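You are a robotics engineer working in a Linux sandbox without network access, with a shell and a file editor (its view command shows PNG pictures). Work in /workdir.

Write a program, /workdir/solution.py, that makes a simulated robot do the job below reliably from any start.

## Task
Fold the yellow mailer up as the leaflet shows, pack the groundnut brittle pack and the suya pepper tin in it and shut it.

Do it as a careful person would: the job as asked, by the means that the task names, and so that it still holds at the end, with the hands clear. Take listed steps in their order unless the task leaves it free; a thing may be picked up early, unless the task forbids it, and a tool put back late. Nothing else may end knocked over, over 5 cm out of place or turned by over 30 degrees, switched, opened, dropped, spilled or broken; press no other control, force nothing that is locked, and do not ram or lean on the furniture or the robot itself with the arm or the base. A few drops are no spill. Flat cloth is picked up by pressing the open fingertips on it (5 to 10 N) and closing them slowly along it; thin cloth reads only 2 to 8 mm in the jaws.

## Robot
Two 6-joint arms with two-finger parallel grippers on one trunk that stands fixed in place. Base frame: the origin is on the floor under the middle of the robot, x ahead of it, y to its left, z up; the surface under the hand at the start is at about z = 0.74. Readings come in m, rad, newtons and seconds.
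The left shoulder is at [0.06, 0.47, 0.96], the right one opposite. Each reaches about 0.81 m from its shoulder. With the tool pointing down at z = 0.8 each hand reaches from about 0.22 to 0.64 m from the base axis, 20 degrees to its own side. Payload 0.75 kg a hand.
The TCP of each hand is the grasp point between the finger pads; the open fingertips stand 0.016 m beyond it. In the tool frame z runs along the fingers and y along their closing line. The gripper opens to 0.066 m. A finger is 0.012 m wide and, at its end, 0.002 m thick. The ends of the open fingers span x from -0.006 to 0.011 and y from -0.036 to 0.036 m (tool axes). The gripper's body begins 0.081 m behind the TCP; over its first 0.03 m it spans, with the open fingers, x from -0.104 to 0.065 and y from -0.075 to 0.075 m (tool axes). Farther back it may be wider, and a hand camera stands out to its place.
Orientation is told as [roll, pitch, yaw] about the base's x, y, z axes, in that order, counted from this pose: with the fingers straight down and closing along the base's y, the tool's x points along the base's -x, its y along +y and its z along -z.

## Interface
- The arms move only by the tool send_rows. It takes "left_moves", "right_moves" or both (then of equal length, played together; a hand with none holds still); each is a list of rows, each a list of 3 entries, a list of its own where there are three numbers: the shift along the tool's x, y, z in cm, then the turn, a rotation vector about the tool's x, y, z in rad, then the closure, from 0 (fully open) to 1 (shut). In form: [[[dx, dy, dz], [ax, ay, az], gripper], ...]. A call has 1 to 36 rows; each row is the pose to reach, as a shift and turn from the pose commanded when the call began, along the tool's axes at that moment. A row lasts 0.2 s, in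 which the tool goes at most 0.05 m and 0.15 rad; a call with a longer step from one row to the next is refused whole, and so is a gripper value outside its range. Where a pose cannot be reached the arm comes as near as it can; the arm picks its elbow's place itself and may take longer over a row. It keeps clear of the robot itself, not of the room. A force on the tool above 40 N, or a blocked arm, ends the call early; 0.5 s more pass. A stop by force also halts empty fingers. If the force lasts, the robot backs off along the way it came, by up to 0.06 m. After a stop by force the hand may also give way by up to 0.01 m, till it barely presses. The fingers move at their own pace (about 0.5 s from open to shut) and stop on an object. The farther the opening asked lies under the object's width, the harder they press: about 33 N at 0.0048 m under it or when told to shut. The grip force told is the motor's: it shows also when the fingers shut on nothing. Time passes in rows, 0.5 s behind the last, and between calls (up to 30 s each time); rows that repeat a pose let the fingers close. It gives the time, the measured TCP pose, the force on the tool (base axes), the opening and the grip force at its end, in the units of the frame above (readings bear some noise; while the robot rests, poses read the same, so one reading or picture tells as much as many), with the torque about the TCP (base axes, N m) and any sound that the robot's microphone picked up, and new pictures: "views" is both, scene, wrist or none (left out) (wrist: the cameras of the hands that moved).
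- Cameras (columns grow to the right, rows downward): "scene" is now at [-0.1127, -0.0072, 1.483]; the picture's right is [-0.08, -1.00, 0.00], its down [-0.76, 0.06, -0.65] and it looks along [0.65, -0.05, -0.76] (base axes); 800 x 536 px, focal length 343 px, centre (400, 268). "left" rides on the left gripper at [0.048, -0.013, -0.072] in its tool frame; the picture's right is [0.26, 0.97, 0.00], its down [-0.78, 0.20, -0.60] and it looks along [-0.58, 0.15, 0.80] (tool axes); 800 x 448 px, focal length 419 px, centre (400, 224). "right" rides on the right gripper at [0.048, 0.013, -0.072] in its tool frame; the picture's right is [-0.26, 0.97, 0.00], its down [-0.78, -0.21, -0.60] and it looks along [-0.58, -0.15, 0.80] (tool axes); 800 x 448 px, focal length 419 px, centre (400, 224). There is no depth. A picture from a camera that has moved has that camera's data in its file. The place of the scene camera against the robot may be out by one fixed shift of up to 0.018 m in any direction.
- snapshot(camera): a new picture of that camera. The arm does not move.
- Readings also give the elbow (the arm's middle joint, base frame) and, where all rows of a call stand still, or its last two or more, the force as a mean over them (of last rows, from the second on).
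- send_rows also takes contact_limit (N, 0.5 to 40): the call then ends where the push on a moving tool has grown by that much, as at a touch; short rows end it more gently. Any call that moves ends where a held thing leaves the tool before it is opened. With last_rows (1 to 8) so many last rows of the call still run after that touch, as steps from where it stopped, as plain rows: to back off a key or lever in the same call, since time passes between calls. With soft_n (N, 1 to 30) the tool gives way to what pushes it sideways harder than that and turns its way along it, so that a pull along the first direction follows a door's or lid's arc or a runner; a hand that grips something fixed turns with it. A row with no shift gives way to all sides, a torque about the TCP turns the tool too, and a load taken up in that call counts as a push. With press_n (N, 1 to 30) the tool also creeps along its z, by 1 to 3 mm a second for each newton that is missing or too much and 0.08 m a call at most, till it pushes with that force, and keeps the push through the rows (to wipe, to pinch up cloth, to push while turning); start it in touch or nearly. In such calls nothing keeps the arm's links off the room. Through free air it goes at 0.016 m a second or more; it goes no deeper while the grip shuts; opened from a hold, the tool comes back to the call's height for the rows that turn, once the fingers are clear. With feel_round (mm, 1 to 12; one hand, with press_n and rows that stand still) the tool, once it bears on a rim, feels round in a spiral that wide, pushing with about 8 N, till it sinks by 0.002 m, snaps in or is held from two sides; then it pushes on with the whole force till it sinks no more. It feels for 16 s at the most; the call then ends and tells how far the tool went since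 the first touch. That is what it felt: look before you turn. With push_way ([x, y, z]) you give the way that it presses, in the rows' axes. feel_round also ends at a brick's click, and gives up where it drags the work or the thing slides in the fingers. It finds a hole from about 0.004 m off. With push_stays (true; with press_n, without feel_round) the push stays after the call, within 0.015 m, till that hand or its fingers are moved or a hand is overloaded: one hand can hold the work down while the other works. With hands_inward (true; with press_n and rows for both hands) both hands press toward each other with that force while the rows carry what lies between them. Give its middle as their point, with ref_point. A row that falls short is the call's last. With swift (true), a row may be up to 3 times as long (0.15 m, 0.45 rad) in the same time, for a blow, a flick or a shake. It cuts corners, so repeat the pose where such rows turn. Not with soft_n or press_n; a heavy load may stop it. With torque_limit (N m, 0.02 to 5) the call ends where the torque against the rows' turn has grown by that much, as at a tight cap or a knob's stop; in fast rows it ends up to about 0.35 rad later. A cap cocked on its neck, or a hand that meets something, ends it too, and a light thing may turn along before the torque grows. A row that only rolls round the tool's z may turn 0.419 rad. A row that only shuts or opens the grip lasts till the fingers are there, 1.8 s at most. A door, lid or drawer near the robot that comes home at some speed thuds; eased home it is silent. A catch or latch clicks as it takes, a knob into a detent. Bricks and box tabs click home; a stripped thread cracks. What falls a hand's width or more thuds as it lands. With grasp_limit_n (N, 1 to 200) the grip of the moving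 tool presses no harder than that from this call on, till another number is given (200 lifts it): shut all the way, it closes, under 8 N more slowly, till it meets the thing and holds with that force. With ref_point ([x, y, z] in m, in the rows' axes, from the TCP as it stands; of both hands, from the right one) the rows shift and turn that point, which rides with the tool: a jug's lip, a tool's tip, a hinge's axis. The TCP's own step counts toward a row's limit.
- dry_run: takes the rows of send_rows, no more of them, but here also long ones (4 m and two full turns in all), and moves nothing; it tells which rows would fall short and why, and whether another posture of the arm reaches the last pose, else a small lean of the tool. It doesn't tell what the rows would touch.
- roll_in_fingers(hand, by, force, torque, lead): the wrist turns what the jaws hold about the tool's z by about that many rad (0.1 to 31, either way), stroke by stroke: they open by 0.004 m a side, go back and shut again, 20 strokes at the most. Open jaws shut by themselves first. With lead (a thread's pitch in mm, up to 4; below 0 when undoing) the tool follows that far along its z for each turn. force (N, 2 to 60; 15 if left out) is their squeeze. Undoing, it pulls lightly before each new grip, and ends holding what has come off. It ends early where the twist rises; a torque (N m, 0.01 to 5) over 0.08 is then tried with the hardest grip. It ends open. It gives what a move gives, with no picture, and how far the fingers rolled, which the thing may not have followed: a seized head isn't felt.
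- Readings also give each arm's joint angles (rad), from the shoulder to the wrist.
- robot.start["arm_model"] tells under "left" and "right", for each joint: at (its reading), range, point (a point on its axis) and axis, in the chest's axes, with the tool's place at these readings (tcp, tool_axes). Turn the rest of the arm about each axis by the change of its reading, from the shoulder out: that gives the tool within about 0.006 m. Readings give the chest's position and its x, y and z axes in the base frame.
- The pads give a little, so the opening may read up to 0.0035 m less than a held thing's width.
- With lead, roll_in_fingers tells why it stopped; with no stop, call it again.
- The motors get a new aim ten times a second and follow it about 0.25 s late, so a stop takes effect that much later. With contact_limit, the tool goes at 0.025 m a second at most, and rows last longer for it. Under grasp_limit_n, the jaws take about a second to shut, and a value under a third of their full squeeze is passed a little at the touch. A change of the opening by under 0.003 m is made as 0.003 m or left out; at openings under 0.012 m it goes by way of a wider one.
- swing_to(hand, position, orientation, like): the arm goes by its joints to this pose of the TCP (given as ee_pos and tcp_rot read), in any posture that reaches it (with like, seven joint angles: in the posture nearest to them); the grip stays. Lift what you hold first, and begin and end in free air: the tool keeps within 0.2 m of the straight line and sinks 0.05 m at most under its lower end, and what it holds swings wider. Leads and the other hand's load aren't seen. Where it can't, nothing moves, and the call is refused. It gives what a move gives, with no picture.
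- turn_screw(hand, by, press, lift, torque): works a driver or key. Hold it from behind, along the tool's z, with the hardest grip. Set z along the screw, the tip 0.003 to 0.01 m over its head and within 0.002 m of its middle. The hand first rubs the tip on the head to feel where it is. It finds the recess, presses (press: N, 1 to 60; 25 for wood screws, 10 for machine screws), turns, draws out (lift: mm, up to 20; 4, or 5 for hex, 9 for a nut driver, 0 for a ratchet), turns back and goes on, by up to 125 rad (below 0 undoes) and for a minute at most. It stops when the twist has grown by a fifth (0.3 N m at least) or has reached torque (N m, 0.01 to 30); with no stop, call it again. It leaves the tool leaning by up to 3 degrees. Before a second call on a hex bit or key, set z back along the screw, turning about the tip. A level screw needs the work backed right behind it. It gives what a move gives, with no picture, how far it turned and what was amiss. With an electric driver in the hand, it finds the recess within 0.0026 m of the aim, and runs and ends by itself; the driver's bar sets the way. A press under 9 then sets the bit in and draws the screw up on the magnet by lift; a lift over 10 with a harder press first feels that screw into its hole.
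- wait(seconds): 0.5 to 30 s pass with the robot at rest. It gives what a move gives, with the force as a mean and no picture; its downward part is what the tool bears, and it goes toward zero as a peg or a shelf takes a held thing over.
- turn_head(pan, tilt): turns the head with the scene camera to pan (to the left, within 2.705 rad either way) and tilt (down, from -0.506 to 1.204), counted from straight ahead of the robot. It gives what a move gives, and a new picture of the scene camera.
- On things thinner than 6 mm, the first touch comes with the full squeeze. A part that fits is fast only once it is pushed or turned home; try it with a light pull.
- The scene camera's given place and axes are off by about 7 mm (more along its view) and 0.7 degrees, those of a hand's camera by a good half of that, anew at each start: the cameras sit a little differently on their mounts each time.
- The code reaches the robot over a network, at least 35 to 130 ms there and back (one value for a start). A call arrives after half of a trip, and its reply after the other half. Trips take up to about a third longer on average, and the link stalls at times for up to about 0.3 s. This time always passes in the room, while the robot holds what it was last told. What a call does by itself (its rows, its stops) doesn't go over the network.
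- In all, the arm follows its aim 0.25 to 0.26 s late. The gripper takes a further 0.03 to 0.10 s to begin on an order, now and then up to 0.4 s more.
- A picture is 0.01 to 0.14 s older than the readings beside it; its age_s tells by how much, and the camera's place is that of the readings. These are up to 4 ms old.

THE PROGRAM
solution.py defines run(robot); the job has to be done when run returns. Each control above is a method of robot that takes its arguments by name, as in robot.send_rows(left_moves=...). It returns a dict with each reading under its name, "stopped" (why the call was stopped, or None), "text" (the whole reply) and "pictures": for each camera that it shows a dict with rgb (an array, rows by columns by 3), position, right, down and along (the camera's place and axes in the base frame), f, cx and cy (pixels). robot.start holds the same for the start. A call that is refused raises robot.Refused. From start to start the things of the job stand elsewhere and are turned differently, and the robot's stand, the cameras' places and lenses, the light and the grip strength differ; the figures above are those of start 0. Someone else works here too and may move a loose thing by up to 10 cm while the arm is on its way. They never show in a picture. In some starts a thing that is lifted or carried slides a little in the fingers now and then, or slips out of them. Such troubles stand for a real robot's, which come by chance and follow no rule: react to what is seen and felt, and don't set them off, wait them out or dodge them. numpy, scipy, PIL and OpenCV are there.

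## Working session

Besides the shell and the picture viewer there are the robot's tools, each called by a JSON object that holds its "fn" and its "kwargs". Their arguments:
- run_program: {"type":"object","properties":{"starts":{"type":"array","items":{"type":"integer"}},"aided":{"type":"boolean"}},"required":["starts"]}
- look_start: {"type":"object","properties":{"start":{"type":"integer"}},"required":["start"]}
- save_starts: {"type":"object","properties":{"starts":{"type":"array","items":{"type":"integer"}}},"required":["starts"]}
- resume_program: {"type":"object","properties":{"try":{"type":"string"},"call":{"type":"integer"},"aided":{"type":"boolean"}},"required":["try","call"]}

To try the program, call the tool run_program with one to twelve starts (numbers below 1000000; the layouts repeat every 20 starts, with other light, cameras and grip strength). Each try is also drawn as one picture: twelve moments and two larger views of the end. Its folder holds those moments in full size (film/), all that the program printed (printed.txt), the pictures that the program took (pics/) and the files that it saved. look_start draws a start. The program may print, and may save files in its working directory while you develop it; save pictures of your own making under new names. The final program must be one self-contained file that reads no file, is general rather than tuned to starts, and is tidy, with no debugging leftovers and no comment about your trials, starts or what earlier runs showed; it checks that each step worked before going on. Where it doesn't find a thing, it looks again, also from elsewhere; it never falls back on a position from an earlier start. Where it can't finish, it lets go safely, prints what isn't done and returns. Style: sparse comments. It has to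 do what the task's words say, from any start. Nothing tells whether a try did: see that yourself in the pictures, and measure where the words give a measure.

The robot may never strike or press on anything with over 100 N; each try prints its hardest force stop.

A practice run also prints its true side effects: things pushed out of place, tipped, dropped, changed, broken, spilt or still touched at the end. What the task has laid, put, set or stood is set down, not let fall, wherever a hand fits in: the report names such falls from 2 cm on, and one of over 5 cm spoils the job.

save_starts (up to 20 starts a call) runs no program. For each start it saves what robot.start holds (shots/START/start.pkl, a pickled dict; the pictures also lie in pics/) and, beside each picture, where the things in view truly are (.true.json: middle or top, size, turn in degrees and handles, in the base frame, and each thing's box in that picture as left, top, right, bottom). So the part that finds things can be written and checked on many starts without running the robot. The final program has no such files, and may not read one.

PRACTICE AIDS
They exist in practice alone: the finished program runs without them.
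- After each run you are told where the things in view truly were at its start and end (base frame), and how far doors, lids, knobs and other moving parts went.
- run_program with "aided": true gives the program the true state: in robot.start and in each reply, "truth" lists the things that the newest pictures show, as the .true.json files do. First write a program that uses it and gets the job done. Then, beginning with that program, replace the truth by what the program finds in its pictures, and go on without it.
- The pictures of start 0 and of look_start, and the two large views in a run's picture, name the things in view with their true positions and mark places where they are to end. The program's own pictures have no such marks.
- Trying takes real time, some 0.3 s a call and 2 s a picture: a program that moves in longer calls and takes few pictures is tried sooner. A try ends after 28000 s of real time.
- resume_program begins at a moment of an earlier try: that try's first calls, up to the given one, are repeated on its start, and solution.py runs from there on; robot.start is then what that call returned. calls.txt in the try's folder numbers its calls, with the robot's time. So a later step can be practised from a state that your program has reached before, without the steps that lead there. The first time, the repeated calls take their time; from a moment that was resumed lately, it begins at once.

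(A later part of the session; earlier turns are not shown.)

```bash
cd /workdir && wc -l src/*.py && cat src/a_core.py
```

```text
  286 src/a_core.py
  139 src/b2_fit.py
   77 src/b3_goods.py
  283 src/b_vision.py
  153 src/c_task.py
  399 src/d_fold.py
  140 src/dbg.py
  261 src/e_pack.py
   27 src/f_run.py
 1765 total
"""Folds the mailer, packs the tin and the pack, and shuts it. Lengths are in mm, angles in degrees unless said."""
import re
from contextlib import suppress

import cv2
import numpy as np
from scipy.ndimage import map_coordinates
from scipy.optimize import least_squares
from scipy.spatial.transform import Rotation

TABLE = 740.0
CARD = 3.0
JOINTS = [0, 1, 3, 4, 5, 6]
DOWN = np.diag([-1.0, 1.0, -1.0])
X, Y, Z = np.eye(3)


class Failed(Exception):
    """The job cannot go on."""


class Stopped(Exception):
    """A step went wrong and has to be begun anew."""


def vec(*a):
    return np.array(a, float)


def unit(v):
    return np.asarray(v, float) / np.linalg.norm(v)


def rotm(v):
    return cv2.Rodrigues(np.asarray(v, float))[0]


def rotv(R):
    return Rotation.from_matrix(R).as_rotvec()


def turn(axis, degrees):
    return rotm(np.radians(degrees) * unit(axis))


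def sin(degrees):
    return np.sin(np.radians(degrees))


def cos(degrees):
    return np.cos(np.radians(degrees))


def tan(degrees):
    return np.tan(np.radians(degrees))


def nearest_rotation(M):
    u, _, v = np.linalg.svd(np.array(M, float))
    return u @ v


def axes(z, y):
    """Tool orientation with the fingers along z and their closing line as near to y as that allows."""
    z = unit(z)
    y = unit(y - z * np.dot(y, z))
    return np.column_stack([np.cross(y, z), y, z])


# ---------------------------------------------------------------- arms

TIP = vec(3, 0, 16)
OPEN_WIDTH = 66.0
STIFFNESS = vec(80, 280, 350, 55, 80, 14)
BODY = np.array([(x, y, z) for xs, ys, zs in (((-24, 24), (-75, 75), (-81, -112)), ((41, 63), (-25, 25), (-69, -91)),
                                              ((-104, -60), (-25, 25), (-105, -160))) for x in xs for y in ys for z in zs])
DECK = vec(172, 833)
POSTURE = vec(0.5, -0.1, 2.1, 0, 1.2, -0.3)


class Arm:
    """One arm: its kinematics, its calibration and what it was last told."""

    def __init__(self, name, start):
        model = start["arm_model"][name]
        chest = vec(0, 0, start["chest position"][2]) * 1000
        self.name = name
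        self.side = 1 if name == "left" else -1
        self.at = vec(*model["at"])[JOINTS]
        self.limits = np.array(model["range"])[JOINTS]
        self.points = np.array(model["point"])[JOINTS] * 1000 + chest
        self.axes = np.array([unit(a) for a in np.array(model["axis"])[JOINTS]])
        self.tool = vec(*model["tcp"]) * 1000 + chest, nearest_rotation(np.array(model["tool_axes"]).T)
        self.offset = np.zeros(6)
        self.rest_pose = vec(330, 330 * self.side, 930), turn(Z, -45 * self.side) @ DOWN
        self.finger = 0
        self.grip = 0.0
        self.lean = np.zeros(6)
        self.read(start)
        self.told, self.q, self.load = self.reading, self.joints, np.zeros(3)
        cam = start["pictures"][name]
        p, R = self.told
        self.mount = (nearest_rotation([cam["right"], cam["down"], cam["along"]]) @ R,
                      R.T @ (vec(*cam["position"]) * 1000 - p))

    def read(self, reply):
        self.joints = vec(*reply[self.name + "_joint angles"])[JOINTS]
        self.reading = (vec(*reply[self.name + "_ee_pos"]) * 1000,
                        Rotation.from_euler("xyz", reply[self.name + "_tcp_rot"]).as_matrix() @ DOWN)
        self.width = reply[self.name + "_gripper_width"] * 1000

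    @property
    def holds(self):
        return self.grip > 0.99 and self.width > 30

    def choose_finger(self, R, direction):
        """Works from now on with the finger that lies this way when the tool stands as R."""
        self.finger = np.sign(direction @ R[:, 1])

    def give_way(self):
        """After a stop the robot holds the pose that it has got to."""
        self.q, self.lean = self.joints + self.offset, np.zeros(6)
        self.told = self.order(self.q, np.zeros(3))

    def chain(self, q):
        R, t, points, spins = np.eye(3), np.zeros(3), [], []
        for axis, point, angle in zip(self.axes, self.points, q - self.at):
            points.append(R @ point + t)
            spins.append(R @ axis)
            Q = rotm(axis * angle)
            R, t = R @ Q, R @ (point - Q @ point) + t
        return R @ self.tool[0] + t, R @ self.tool[1], np.array(points), np.array(spins)

    def solve(self, p, R, q):
        q = np.array(q, float)
        for _ in range(40):
            p1, R1, points, spins = self.chain(q)
            miss = np.r_[p - p1, 200 * rotv(R @ R1.T)]
            if np.abs(miss).max() < 0.02:
                break
            J = np.r_[np.cross(spins, p1 - points).T, 200 * spins.T]
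            step = np.linalg.solve(J.T @ J + np.eye(6), J.T @ miss)
            q += step * min(1, 0.4 / np.abs(step).max())
        return q

    def tip(self, grip=None):
        """The working point in the tool's frame: the tip of one finger, or the middle between both."""
        return TIP + self.finger * (1 - (self.grip if grip is None else grip)) * OPEN_WIDTH / 2 * Y

    def pose(self, q=None):
        """Where the working point and the tool are at these true joint angles (as measured, if left out)."""
        p, R = self.chain(self.joints + self.offset if q is None else q)[:2]
        return p + R @ self.tip(), R

    @property
    def aim(self):
        return self.pose(self.q)

    def reach(self, p, R):
        """How far the wrist is from the shoulder with the fingertips at p."""
        return np.linalg.norm(p - 216 * R[:, 2] - self.points[1])

    def fits(self, p, R):
        """Whether the hand can stand so: within reach, and clear of the robot's own deck."""
        body = p + (BODY - TIP) @ R.T
        return self.reach(p, R) < 570 and np.linalg.norm(np.maximum(body[:, ::2] - DECK, 0), axis=1).min() > 13

    def slanted(self, p):
        """Fingers down at p, leaning toward the arm's own side as far as the reach asks for."""
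        out = (p - self.points[0]) * [1, 1, 0]
        lean = np.clip((np.linalg.norm(out) - 490) / 4, 20, 42)
        return axes(-unit(unit(-out) + Y * self.side) * sin(lean) - Z * cos(lean), Y)

    def oriented(self, heading, along, across):
        """Fingers down with the camera toward heading (from ahead to the arm's own side), leaning along and across that."""
        d = vec(cos(heading), self.side * sin(heading), 0)
        z = -(Z + tan(along) * d + tan(across) * np.cross(Z, d))
        return axes(z, np.cross(z, d))

    def camera(self, joints):
        p, R = self.chain(joints + self.offset)[:2]
        return self.mount[0] @ R.T, p + R @ self.mount[1]

    def order(self, q, load):
        """The pose to command so that the soft joints come to q and press with the given force."""
        p, R, points, spins = self.chain(q)
        lever = lambda j, c: np.cross(spins[j], c - points[j])[2] / 1000
        play = vec(.002, .003 + .025 * abs(lever(1, points[4])), .008, .003, .0035, .003)
        sag = -vec(0, .042 * lever(1, points[4]), .033 * lever(2, points[4]), .05 * lever(3, p), .012 * lever(4, p), 0)
        self.lean = np.clip(self.lean + (q - self.q) / (0.25 * play), -1, 1)
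        self.q, self.load = q, load
        torque = np.cross(spins, p + R @ TIP - points) @ load / 1000
        return self.chain(q - self.offset + play * self.lean - sag + torque / STIFFNESS)[:2]


class To:
    """A waypoint; what is left out stays as it was."""

    def __init__(self, p=None, R=None, grip=None, load=None):
        self.values = p, R, grip, load


def within_limits(rows):
    """Splits the steps that are too long for one row. Each arm's list begins with the pose that it has now."""
    out = {arm: [] for arm in rows}
    for i in range(1, min(map(len, rows.values()))):
        steps = {arm: (r[i][0] - r[i - 1][0], rotv(r[i][1] @ r[i - 1][1].T), r[i][2] - r[i - 1][2]) for arm, r in rows.items()}
        count = 1 + int(max(max(np.linalg.norm(shift) / 49.5, np.linalg.norm(spin) / 0.149) for shift, spin, _ in steps.values()))
        for arm, (shift, spin, closing) in steps.items():
            p, R, grip = rows[arm][i - 1]
            out[arm] += [(p + f * shift, rotm(f * spin) @ R, float(np.clip(grip + f * closing, 0, 1)))
                         for f in np.arange(1, count + 1) / count]
    return out


class Rig:
    """Both arms and the calls that move them."""

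    def __init__(self, robot):
        self.robot = robot
        self.left, self.right = self.arms = Arm("left", robot.start), Arm("right", robot.start)
        self.reply, self.pictures, self.clicks = robot.start, {}, 0

    def take(self, reply):
        self.reply, self.pictures = reply, dict(reply.get("pictures") or {})
        self.clicks += str(reply.get("heard")).count("click")
        for arm in self.arms:
            arm.read(reply)

    def swing(self, arm, p, R):
        """Goes to a pose by the joints, which also makes the commanded pose known again after a stop."""
        q = arm.solve(p - R @ arm.tip(), R, POSTURE)
        told = arm.chain(q - arm.offset)[:2]
        self.take(self.robot.swing_to(hand=arm.name, position=(told[0] / 1000).tolist(), like=np.insert(q, 2, 0).tolist(),
                                      orientation=Rotation.from_matrix(told[1] @ DOWN).as_euler("xyz").tolist()))
        arm.told, arm.q, arm.lean, arm.load = told, q, np.zeros(6), np.zeros(3)
        LOG.note(self, [arm])  #DBG

    def wait(self, seconds):
        if seconds:
            self.take(self.robot.wait(seconds=seconds))

    def move(self, paths, step=25.0, swivel=6.5, rest=0, views="none", **options):
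        """Leads the arms together through their waypoints, at so many mm and degrees a row."""
        rows = {arm: [] for arm in paths}
        now = {arm: (*arm.aim, arm.grip, arm.load) for arm in paths}
        for i in range(max(map(len, paths.values()))):
            goal = {arm: tuple(old if new is None else new for old, new in zip(now[arm], path[i].values))
                    if i < len(path) else now[arm] for arm, path in paths.items()}
            spin = {arm: rotv(goal[arm][1] @ now[arm][1].T) for arm in paths}
            count = 1
            for arm in paths:
                angle = np.linalg.norm(spin[arm])
                way = np.linalg.norm(goal[arm][0] - now[arm][0]) + angle * np.linalg.norm(arm.tip())
                way += abs(goal[arm][2] - now[arm][2]) * 25
                way += np.linalg.norm(goal[arm][3] - now[arm][3]) * 2
                count = max(count, int(np.ceil(max(way / step, np.degrees(angle) / swivel) - 1e-3)))
            for arm in paths:
                for f in np.arange(1, count + 1) / count:
                    p, grip, load = (now[arm][k] + f * (goal[arm][k] - now[arm][k]) for k in (0, 2, 3))
                    R = rotm(spin[arm] * f) @ now[arm][1]
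                    q = arm.solve(p - R @ arm.tip(grip), R, arm.q)
                    LOG.reach(arm, q, p - R @ arm.tip(grip), R, grip)  #DBG
                    rows[arm].append((*arm.order(q, load), float(np.clip(grip, 0, 1))))
            now = goal
        rows = within_limits({arm: [(*arm.told, arm.grip)] + rows[arm] + rows[arm][-1:] * rest for arm in paths})
        total = min(map(len, rows.values()))
        for first in range(0, total, 36):
            moves = {}
            for arm in paths:
                p0, R0 = arm.told
                moves[arm.name + "_moves"] = [[(R0.T @ (p - p0) / 10).tolist(), rotv(R0.T @ R).tolist(), grip]
                                              for p, R, grip in rows[arm][first:first + 36]]
                *arm.told, arm.grip = rows[arm][first:first + 36][-1]
            if first + 36 >= total and views != "none":
                options["views"] = views
            self.take(self.robot.send_rows(**moves, **options))
            LOG.note(self, list(paths))  #DBG
            short = [arm for arm in paths if re.search(arm.name + r" hand out of reach.*short by (?!0\.0 m)", self.reply["text"])]
            if self.reply["stopped"] or short:
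                for arm in self.arms if self.reply["stopped"] else short:
                    arm.give_way()
                raise Stopped(self.reply["stopped"] or "out of reach")

    def go(self, arm, *waypoints, **options):
        self.move({arm: waypoints}, **options)
```

```bash
cd /workdir && cat src/c_task.py && cat src/f_run.py && cat src/dbg.py
```

```text
# ---------------------------------------------------------------- finding things and keeping track of them

SURVEY = ((-20, 200, 860, -60, 0, 0), (60, 170, 840, -110, 20, 10), (-30, 150, 830, -20, 20, -10), (110, 150, 850, -150, 15, 15),
          (0, 130, 820, -80, 40, 0), (-50, 140, 850, 15, 5, 0), (20, 120, 810, -125, 30, -10))


class Watcher(Rig):
    """Knows where the mailer lies and how far each crease is folded."""

    def __init__(self, robot):
        super().__init__(robot)
        self.head = np.zeros(6)
        self.box = self.goal = None
        self.cameras = "scene"
        self.angles = dict.fromkeys(NAMES[1:], 0.0)

    def frame(self, arm):
        """Makers of points, directions and tool orientations in the mailer's axes, with x toward the arm's own side."""
        def way(*v):
            return self.box.R @ (np.hstack(v) * [-arm.side, 1, 1])

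        def at(*p):
            return self.box.origin + way(*p)

        def hand(outward, lidward, camera):
            z = -way(tan(outward), tan(lidward), 1)
            return axes(z, np.cross(z, way(cos(camera), sin(camera), 0)))

        return at, way, hand

    def rest(self, *arms, views="none"):
        for arm in arms or self.arms:
            arm.finger = 0
        self.move({arm: [To(*arm.rest_pose, arm.grip * arm.holds, 0 * Z)] for arm in arms or self.arms}, step=45, swivel=8.5, views=views)

    def withdraw(self):
        """Lets go of the card and takes both hands away, from wherever they are."""
        for arm in sorted(self.arms, key=lambda a: -a.aim[0][2]):
            if not arm.holds:
                with suppress(Stopped):
                    self.go(arm, To(load=0 * Z), To(grip=min(arm.grip, 0.6)), step=15, rest=3)
            p, R = arm.aim
            back = p - R[:, 2] * np.clip(930 - p[2], 0, 50)
            with suppress(Stopped):
                self.go(arm, To(back, load=0 * Z), To(vec(*back[:2], max(back[2], 890))), step=15,
                        **({} if arm.holds else {"grasp_limit_n": 200}))
            arm.finger = 0
            self.swing(arm, *arm.rest_pose)

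    def scene(self):
        """The scene camera's view: the picture of the last move if that is still unused, or a new one."""
        picture = self.pictures.pop("scene", None) or self.robot.snapshot(camera="scene")["pictures"]["scene"]
        view = View(picture)
        view.R, view.t = shifted((view.R, view.t), self.head)
        return view

    def hand_view(self, arm):
        picture = self.pictures.pop(arm.name, None) or self.robot.snapshot(camera=arm.name)["pictures"][arm.name]
        return View(picture, arm.camera(arm.joints), 3)

    def look(self, unsure=None):
        """Finds the mailer anew, and the unsure creases' angles between their bounds. Gives how far it has moved."""
        unsure = unsure or {}
        views = [self.scene()] + [self.hand_view(arm) for arm in self.arms if arm.name in self.pictures]
        best = (0, None, None)
        for reach, enough in ((0, 0.78), (35, 0.75), (130, 0.5)):
            place, angles = self.box, dict(self.angles)
            if reach:
                place = search_place(views[0], place, angles, reach)
            for _ in range(1 + bool(unsure)):
                for name, bounds in unsure.items():
                    angles[name] = search_angle(views, place, angles, name, *bounds)
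                place, fitted, quality = fit_mailer(views, place, angles, dict.fromkeys(unsure, 8))
                angles.update({name: fitted[name] for name in unsure})
            best = max(best, (quality, place, angles), key=lambda found: found[0])
            if best[0] > enough:
                moved = np.linalg.norm(best[1].points(BASE) - self.box.points(BASE), axis=1).max()
                LOG.looked(self, best, reach, views, unsure)  #DBG
                _, self.box, self.angles = best
                return moved
        LOG.looked(self, best, -1, views, unsure)  #DBG
        raise Stopped("the mailer is not to be made out")

    def confirm(self):
        """Looks once more just before a touch, as the mailer may have been moved meanwhile."""
        if self.look() > 15:
            raise Stopped("the mailer has been moved")

    def look_again(self, unsure):
        """Looks with the hands at rest, and if that fails, with their cameras too."""
        for pose in (None, SURVEY[0], SURVEY[3]):
            with suppress(Stopped):
                if pose:
                    self.move({arm: [To(*self.viewpoint(arm, self.box, pose, 130))] for arm in self.arms}, step=40, views="both")
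                return self.look(unsure)
        raise Failed("the mailer is not to be made out")

    def until(self, done, unsure, step, *args, tries=4):
        """Does a step that works on the unsure creases, and does it over till the pictures show that it has worked."""
        for _ in range(tries):
            if done():
                return
            try:
                step(*args)
                self.rest(views=self.cameras)
            except Stopped as reason:
                LOG("STOPPED", reason)  #DBG
                self.withdraw()
                self.rest(views=self.cameras)
            if unsure is not None:
                self.look_again(unsure)
        if not done():
            raise Failed("it did not work in %d tries" % tries)

    def viewpoint(self, arm, place, pose, higher=0):
        x, y, z, yaw, inward, forward = pose
        middle = place.at(0, 40, 0)
        return (vec(0.5 * (middle[0] + 350) + x, 0.5 * middle[1] + arm.side * y, z + higher),
                turn(X, -arm.side * inward) @ turn(Y, -forward) @ turn(Z, arm.side * yaw) @ DOWN)

    def find_blank(self):
        for pan, tilt in ((0.0, 0.95), (0.3, 0.85), (-0.3, 0.85)):
            self.take(self.robot.turn_head(pan=pan, tilt=tilt))
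            overview = self.scene()
            score, place = search_blank(overview)
            LOG("blank", score, place.values)  #DBG
            if score > 0.6:
                return overview, place
        raise Failed("no flat blank is to be seen")

    def survey(self):
        """Finds the blank, and by it how the arms and the cameras truly stand."""
        for arm in self.arms:
            self.swing(arm, *arm.rest_pose)
        overview, place = self.find_blank()
        for _ in range(3):
            taken = {arm: [] for arm in self.arms}
            for pose in SURVEY:
                self.move({arm: [To(*self.viewpoint(arm, place, pose))] for arm in self.arms}, step=35, swivel=8, rest=1, views="wrist")
                for arm in self.arms:
                    taken[arm].append((arm.joints, self.pictures.pop(arm.name)))
            self.rest()
            before, (overview, place) = place, self.find_blank()
            if np.abs(place.values - before.values).max() < 7:
                self.box = calibrate_arms(taken, place)
                reported = overview.R, overview.t
                fit_blank(overview, self.box, (16, 12, 8, 5, 3, 2))
                self.head = difference((overview.R, overview.t), reported)
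                LOG.surveyed(self)  #DBG
                return
        raise Failed("the blank does not lie still")


def run(robot):
    robot = LOG.prepare(robot)  #DBG
    job = Packer(robot)
    job = LOG.begin(job)  #DBG
    steps = [("find the blank", job.survey),
             ("make room", job.make_room),
             ("lay the blank straight", job.place_blank),
             ("raise the front wall", job.front_wall),
             ("fold the ears in", job.ears),
             ("raise the back wall and roll one side in", job.back_and_side),
             ("roll the other side in", job.other_side),
             ("pack the goods", job.pack),
             ("fold the lid's wings and flap", job.lid_flaps),
             ("shut the lid", job.shut)]
    for number, (name, step) in enumerate(steps):
        if LOG.skip(job, number): continue  #DBG
        try:
            step()
        except (Failed, Stopped, robot.Refused) as reason:
            LOG("FAILED", name, reason)  #DBG
            job.give_up()
            print("Could not %s: %s. Not done: %s." % (name, reason, "; ".join(name for name, _ in steps[number:])))
            return
    LOG.skip(job, 10)  #DBG
    print("The mailer is folded, packed and shut.")
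import pickle, base64
SHORT={'front wall':'F','back wall':'B','lid':'lid','tuck flap':'tuck','left front ear':'lfe','right front ear':'rfe','left back ear':'lbe','right back ear':'rbe','left outer wall':'lo','left wall top':'lt','left inner wall':'li','right outer wall':'ro','right wall top':'rt','right inner wall':'ri','left lid wing':'lw','right lid wing':'rw'}
class Log:
    def __init__(s): s.seen={}; s.f=None; s.place=None; s.n=0; s.tag=''; s.T={}; s.last=''; s.warn=set(); s.A=None; s.H={}; s.gap={}; s.lim=8
    def __call__(s,*a):
        if s.f is None: s.f=open('log.txt','w')
        print(*a,file=s.f); s.f.flush()
    def truth(s,r):
        for t in r.get('truth',[]) or []: s.T[t['name']]=t
        T=s.T; o=''
        if 'yellow mailer' in T:
            m=T['yellow mailer']; o+='M(%d %d %d)y%d t%d '%(*[round(v*1000) for v in m['centre']],m['yaw'],m['tilt'])
        for k,v in SHORT.items():
            if 'yellow mailer '+k in T:
                a=round(T['yellow mailer '+k]['now'])
                if abs(a-s.seen.get(v,0))>=1: o+='%s=%d '%(v,a); s.seen[v]=a
        h=o.split('t',1)[0]
        if h==s.last: o=o.split(' ',4)[-1]
        s.last=h; return '# '+o if o else ''
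    def angles(s): return s.A if s.A is not None else {k[14:]:v['now'] for k,v in s.T.items() if 'now' in v}
    def clear(s,arm,p,R,grip):
        H={k:s.place.local(v@R.T+p) for k,v in hand_points(arm.side,grip).items()}; s.H[arm.name]=H
        for k,v in gaps(H,s.angles()).items(): s.gap[arm.name[0]+':'+k]=min(v,s.gap.get(arm.name[0]+':'+k,99))
        if len(s.H)==2:
            from scipy.spatial import cKDTree
            a,b=[np.vstack(list(h.values()))[::3] for h in s.H.values()]; s.gap['hands']=min(s.gap.get('hands',99),cKDTree(a).query(b,distance_upper_bound=60)[0].min()-15)
    def reach(s,arm,q,p,R,grip=1.):
        s.grip=grip
        e=np.linalg.norm(arm.chain(q)[0]-p)
        if e>1 or (q<arm.limits[:,0]+.03).any() or (q>arm.limits[:,1]-.05).any() or q[2]<0.3: s.warn.add('REACH %s %.0f %s'%(arm.name,e,np.round(q,1)))
        P=GB@R.T+p
        d=np.hypot(np.maximum(P[:,0]-172,0),np.maximum(P[:,2]-833,0)).min()
        if d<14: s.warn.add('DECK %s %.0f'%(arm.name,d))
        if s.place is not None and CLEAR: s.clear(arm,p,R,s.grip)
        if P[:,2].min()<746: s.warn.add('TABLE %s %.0f'%(arm.name,P[:,2].min()-740))
    def note(s,rig,arms):
        s.reply=r=rig.reply; f=lambda v:' '.join('%.0f'%x for x in v)
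        fr=sys._getframe(2)
        while fr.f_code.co_name in('go','both','move'): fr=fr.f_back
        t='%d %s:%d '%(getattr(rig.robot,'n',0),fr.f_code.co_name,fr.f_lineno-fr.f_code.co_firstlineno)
        s.place=rig.box; B=s.place.R if s.place else np.eye(3); c=s.place.origin if s.place else 0
        for a in arms:
            if fr.f_code.co_name in('rest','survey'): continue
            p=a.pose()[0]; t+='|%s p(%s) e(%s) F(%s) w%.0f '%(a.name[0].upper(),f((p-c)@B),f((p-a.aim[0])@B),f(vec(*r[a.name+'_wrist_force'])@B),a.width)
        if r.get('stopped'): t+='STOP '+str(r['stopped'])[:200]
        ex=[l for l in r['text'].split('\n') if not l.startswith(('left_','right_','clock','chest','head','left joints','right joints','stop'))]
        t+=' '.join('%s=%.0f'%(k,v) for k,v in s.gap.items() if v<(2 if 'fing' in k else s.lim)); s.gap={}
        if s.warn: t+=' '+' '.join({w[:4]:w for w in sorted(s.warn,reverse=True)}.values()); s.warn=set()
        s(t,' '.join(ex)[:200],s.truth(r))
    def snap(s,job):
        if SNAP: s('snap',s.truth(job.robot.snapshot(camera='scene')))
    def surveyed(s,job):
        s.err=job.box.values-s.true_place().values if s.T else 0*Z
        s('surveyed',job.box.values,'err',s.err,'head',job.head*[1,1,1,57,57,57],[np.degrees(a.offset) for a in job.arms])
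    def looked(s,job,best,reach,views,unsure):
        q,P,A=best
        if P is None: return s('  LOOK nothing')
        t='  look%d r%d q%.2f (%.0f %.0f %.0f) '%(len(views),reach,q,*P.values)
        if s.T:
            d=P.values-s.true_place().values-s.err; t+='d(%.1f %.1f %.1f) '%(*(np.r_[d[:2],0]@P.R)[:2],(d[2]+180)%360-180); a=s.angles()
        s(t+' '.join('%s=%.0f'%(SHORT[k],A[k])+('/%.0f'%a[k] if s.T else '') for k in unsure))
        if s.T: pickle.dump((job.box.values,job.angles,unsure,[(v.R,v.t,v.zoom,v.f,v.centre,cv2.imencode('.png',v.rgb)[1]) for v in views],s.true_place().values+s.err,a),open('look_%03d.pkl'%job.robot.n,'wb'))
    def found(s,good,share,place=None):
        t='  %s %s %s share %.2f '%(sys._getframe(1).f_code.co_name,good.name[-4:],(place or good.place).values.round(),share); m=s.T.get(good.name[4:])
        if m:
            d=(place or good.place).values-[m['centre'][0]*1000,m['centre'][1]*1000,m['yaw']]-s.err; t+='d(%.1f %.1f %.0f) z%.0f tilt%d'%(d[0],d[1],0 if good.round else (d[2]+90)%180-90,m['centre'][2]*1000-749,m['tilt'])
        s(t)
    def prepare(s,robot):
        if BLOB: Rig.__init__=lambda job,robot: job.__dict__.update(robot=robot,reply=robot.start)
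        return robot
    def begin(s,job):
        robot=job.robot; s.err=0*Z
        if BLOB:
            n,st,s.T,s.err=pickle.loads(base64.b64decode(BLOB)); job.__dict__.update(st); job.robot=Counted(robot,n); job.pictures={}; job.goal=job.goal or Place(*BLANK_PLACE); job.__dict__.setdefault('rolled',set()); job.__dict__.setdefault('cameras','scene')
        else: job.robot=Counted(robot); s.truth(robot.start)
        return job
    def mark(s,job,name):
        st={k:v for k,v in job.__dict__.items() if k not in('robot','reply','pictures')}
        if isinstance(job.robot,Counted): pickle.dump((job.robot.n,st,s.T,s.err),open('state_%s.pkl'%name,'wb')); s('== checkpoint',name,'call',job.robot.n,'t',job.reply['clock'],'clicks',job.clicks)
    def side(s,arm,tag):
        if s.T:
            a=s.angles(); o,t,i=[a[arm.name+k] for k in(' outer wall',' wall top',' inner wall')]
            s('    tab',tag,'w%.1f g%.0f'%(arm.width,s.reply[arm.name+'_gripper_force']),o,t,i,'X %.2f z %.2f'%(98.2+65.1*cos(o)+6.8*cos(o+t)+63.9*cos(o+t+i),1.5+65.1*sin(o)+6.8*sin(o+t)+63.9*sin(o+t+i)-1.7))
    def skip(s,job,number):
        if EXP:
            if not number: experiment(job)
            return True
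        if FIRST<number<=LAST+1: s.mark(job,number)
        return not FIRST<=number<=LAST
    def true_place(s):
        m=s.T['yellow mailer']; return Place(m['centre'][0]*1000,m['centre'][1]*1000,m['yaw'])
LOG=Log()
GB=np.array([(x,y,z) for xs,ys,zs in (((-24,24),(-75,75),(-81,-112)),((41,63),(-25,25),(-69,-91)),((-104,-60),(-25,25),(-105,-160))) for x in xs for y in ys for z in zs],float)
np.set_printoptions(precision=2,suppress=True,linewidth=200)


class Counted:
    def __init__(s,robot,n=0): s._r=robot; s.n=n; s.start=robot.start; s.Refused=robot.Refused
    def __getattr__(s,k):
        f=getattr(s._r,k)
        def g(**kw):
            r=f(**kw); s.n+=1
            if k in('snapshot','turn_head'):
                for t in r.get('truth',[]) or []: LOG.T[t['name']]=t
            return r
        return g
import sys,types
def _reg():
    m=types.ModuleType('sol'); sys.modules['sol']=m
    for k,v in list(globals().items()):
        if isinstance(v,type) and k in ('Arm','Place','Good'): v.__module__='sol'; setattr(m,k,v)



def _box(x,y,z,st=9):
    g=[np.linspace(a,b,max(2,int(abs(b-a)/st)+1)) for a,b in (x,y,z)]
    P=np.stack(np.meshgrid(*g),-1).reshape(-1,3)
    return P[sum((P[:,i]==g[i][0])|(P[:,i]==g[i][-1]) for i in range(3))>0]
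_HP={}
def hand_points(side,grip):
    k=(side,round(grip,1))
    if k not in _HP:
        F=[]
        for z in np.arange(6,-81,-6.):
            f=min(1,(16-z)/65); P=_box((-2-22*f,8+18*f),(6*f,2.2+26*f),(z,z),6)+[0,33*(1-k[1]),0]; F+=[P,P*[1,-1,1]]
        _HP[k]={'fing':np.vstack(F),'rail':_box((-24,24),(-75,75),(-112,-81)),'cam':_box((24,63),(-14*side-11,-14*side+11),(-91,-69)),
                'hous':np.r_[_box((-104,-60),(-25,25),(-160,-105)),_box((-60,-24),(-15,15),(-150,-115))],'wrist':_box((-28,28),(-30,30),(-215,-112),14)}
    return _HP[k]
_SD={}
def gaps(H,angles):
    if not _SD:
        for n,pn in PANELS.items():
            m=np.zeros((700,700),np.uint8); cv2.fillPoly(m,[np.int32(np.round(np.array(pn[3])+[350,250]))],1); _SD[n]=cv2.distanceTransform(1-m,cv2.DIST_L2,5)
    out={}
    for n,(R,t) in fold(angles).items():
        for k,P in H.items():
            Q=(P-t)@R; ij=np.clip(np.int32(Q[:,:2]+[350.5,250.5]),0,699)
            d=np.hypot(_SD[n][ij[:,1],ij[:,0]],np.maximum(abs(Q[:,2]-1.5)-1.5,0)).min()
            if k!='fing' or d<2 and LOG.A is not None: out[k+'/'+SHORT.get(n,n)]=d
    return out
```

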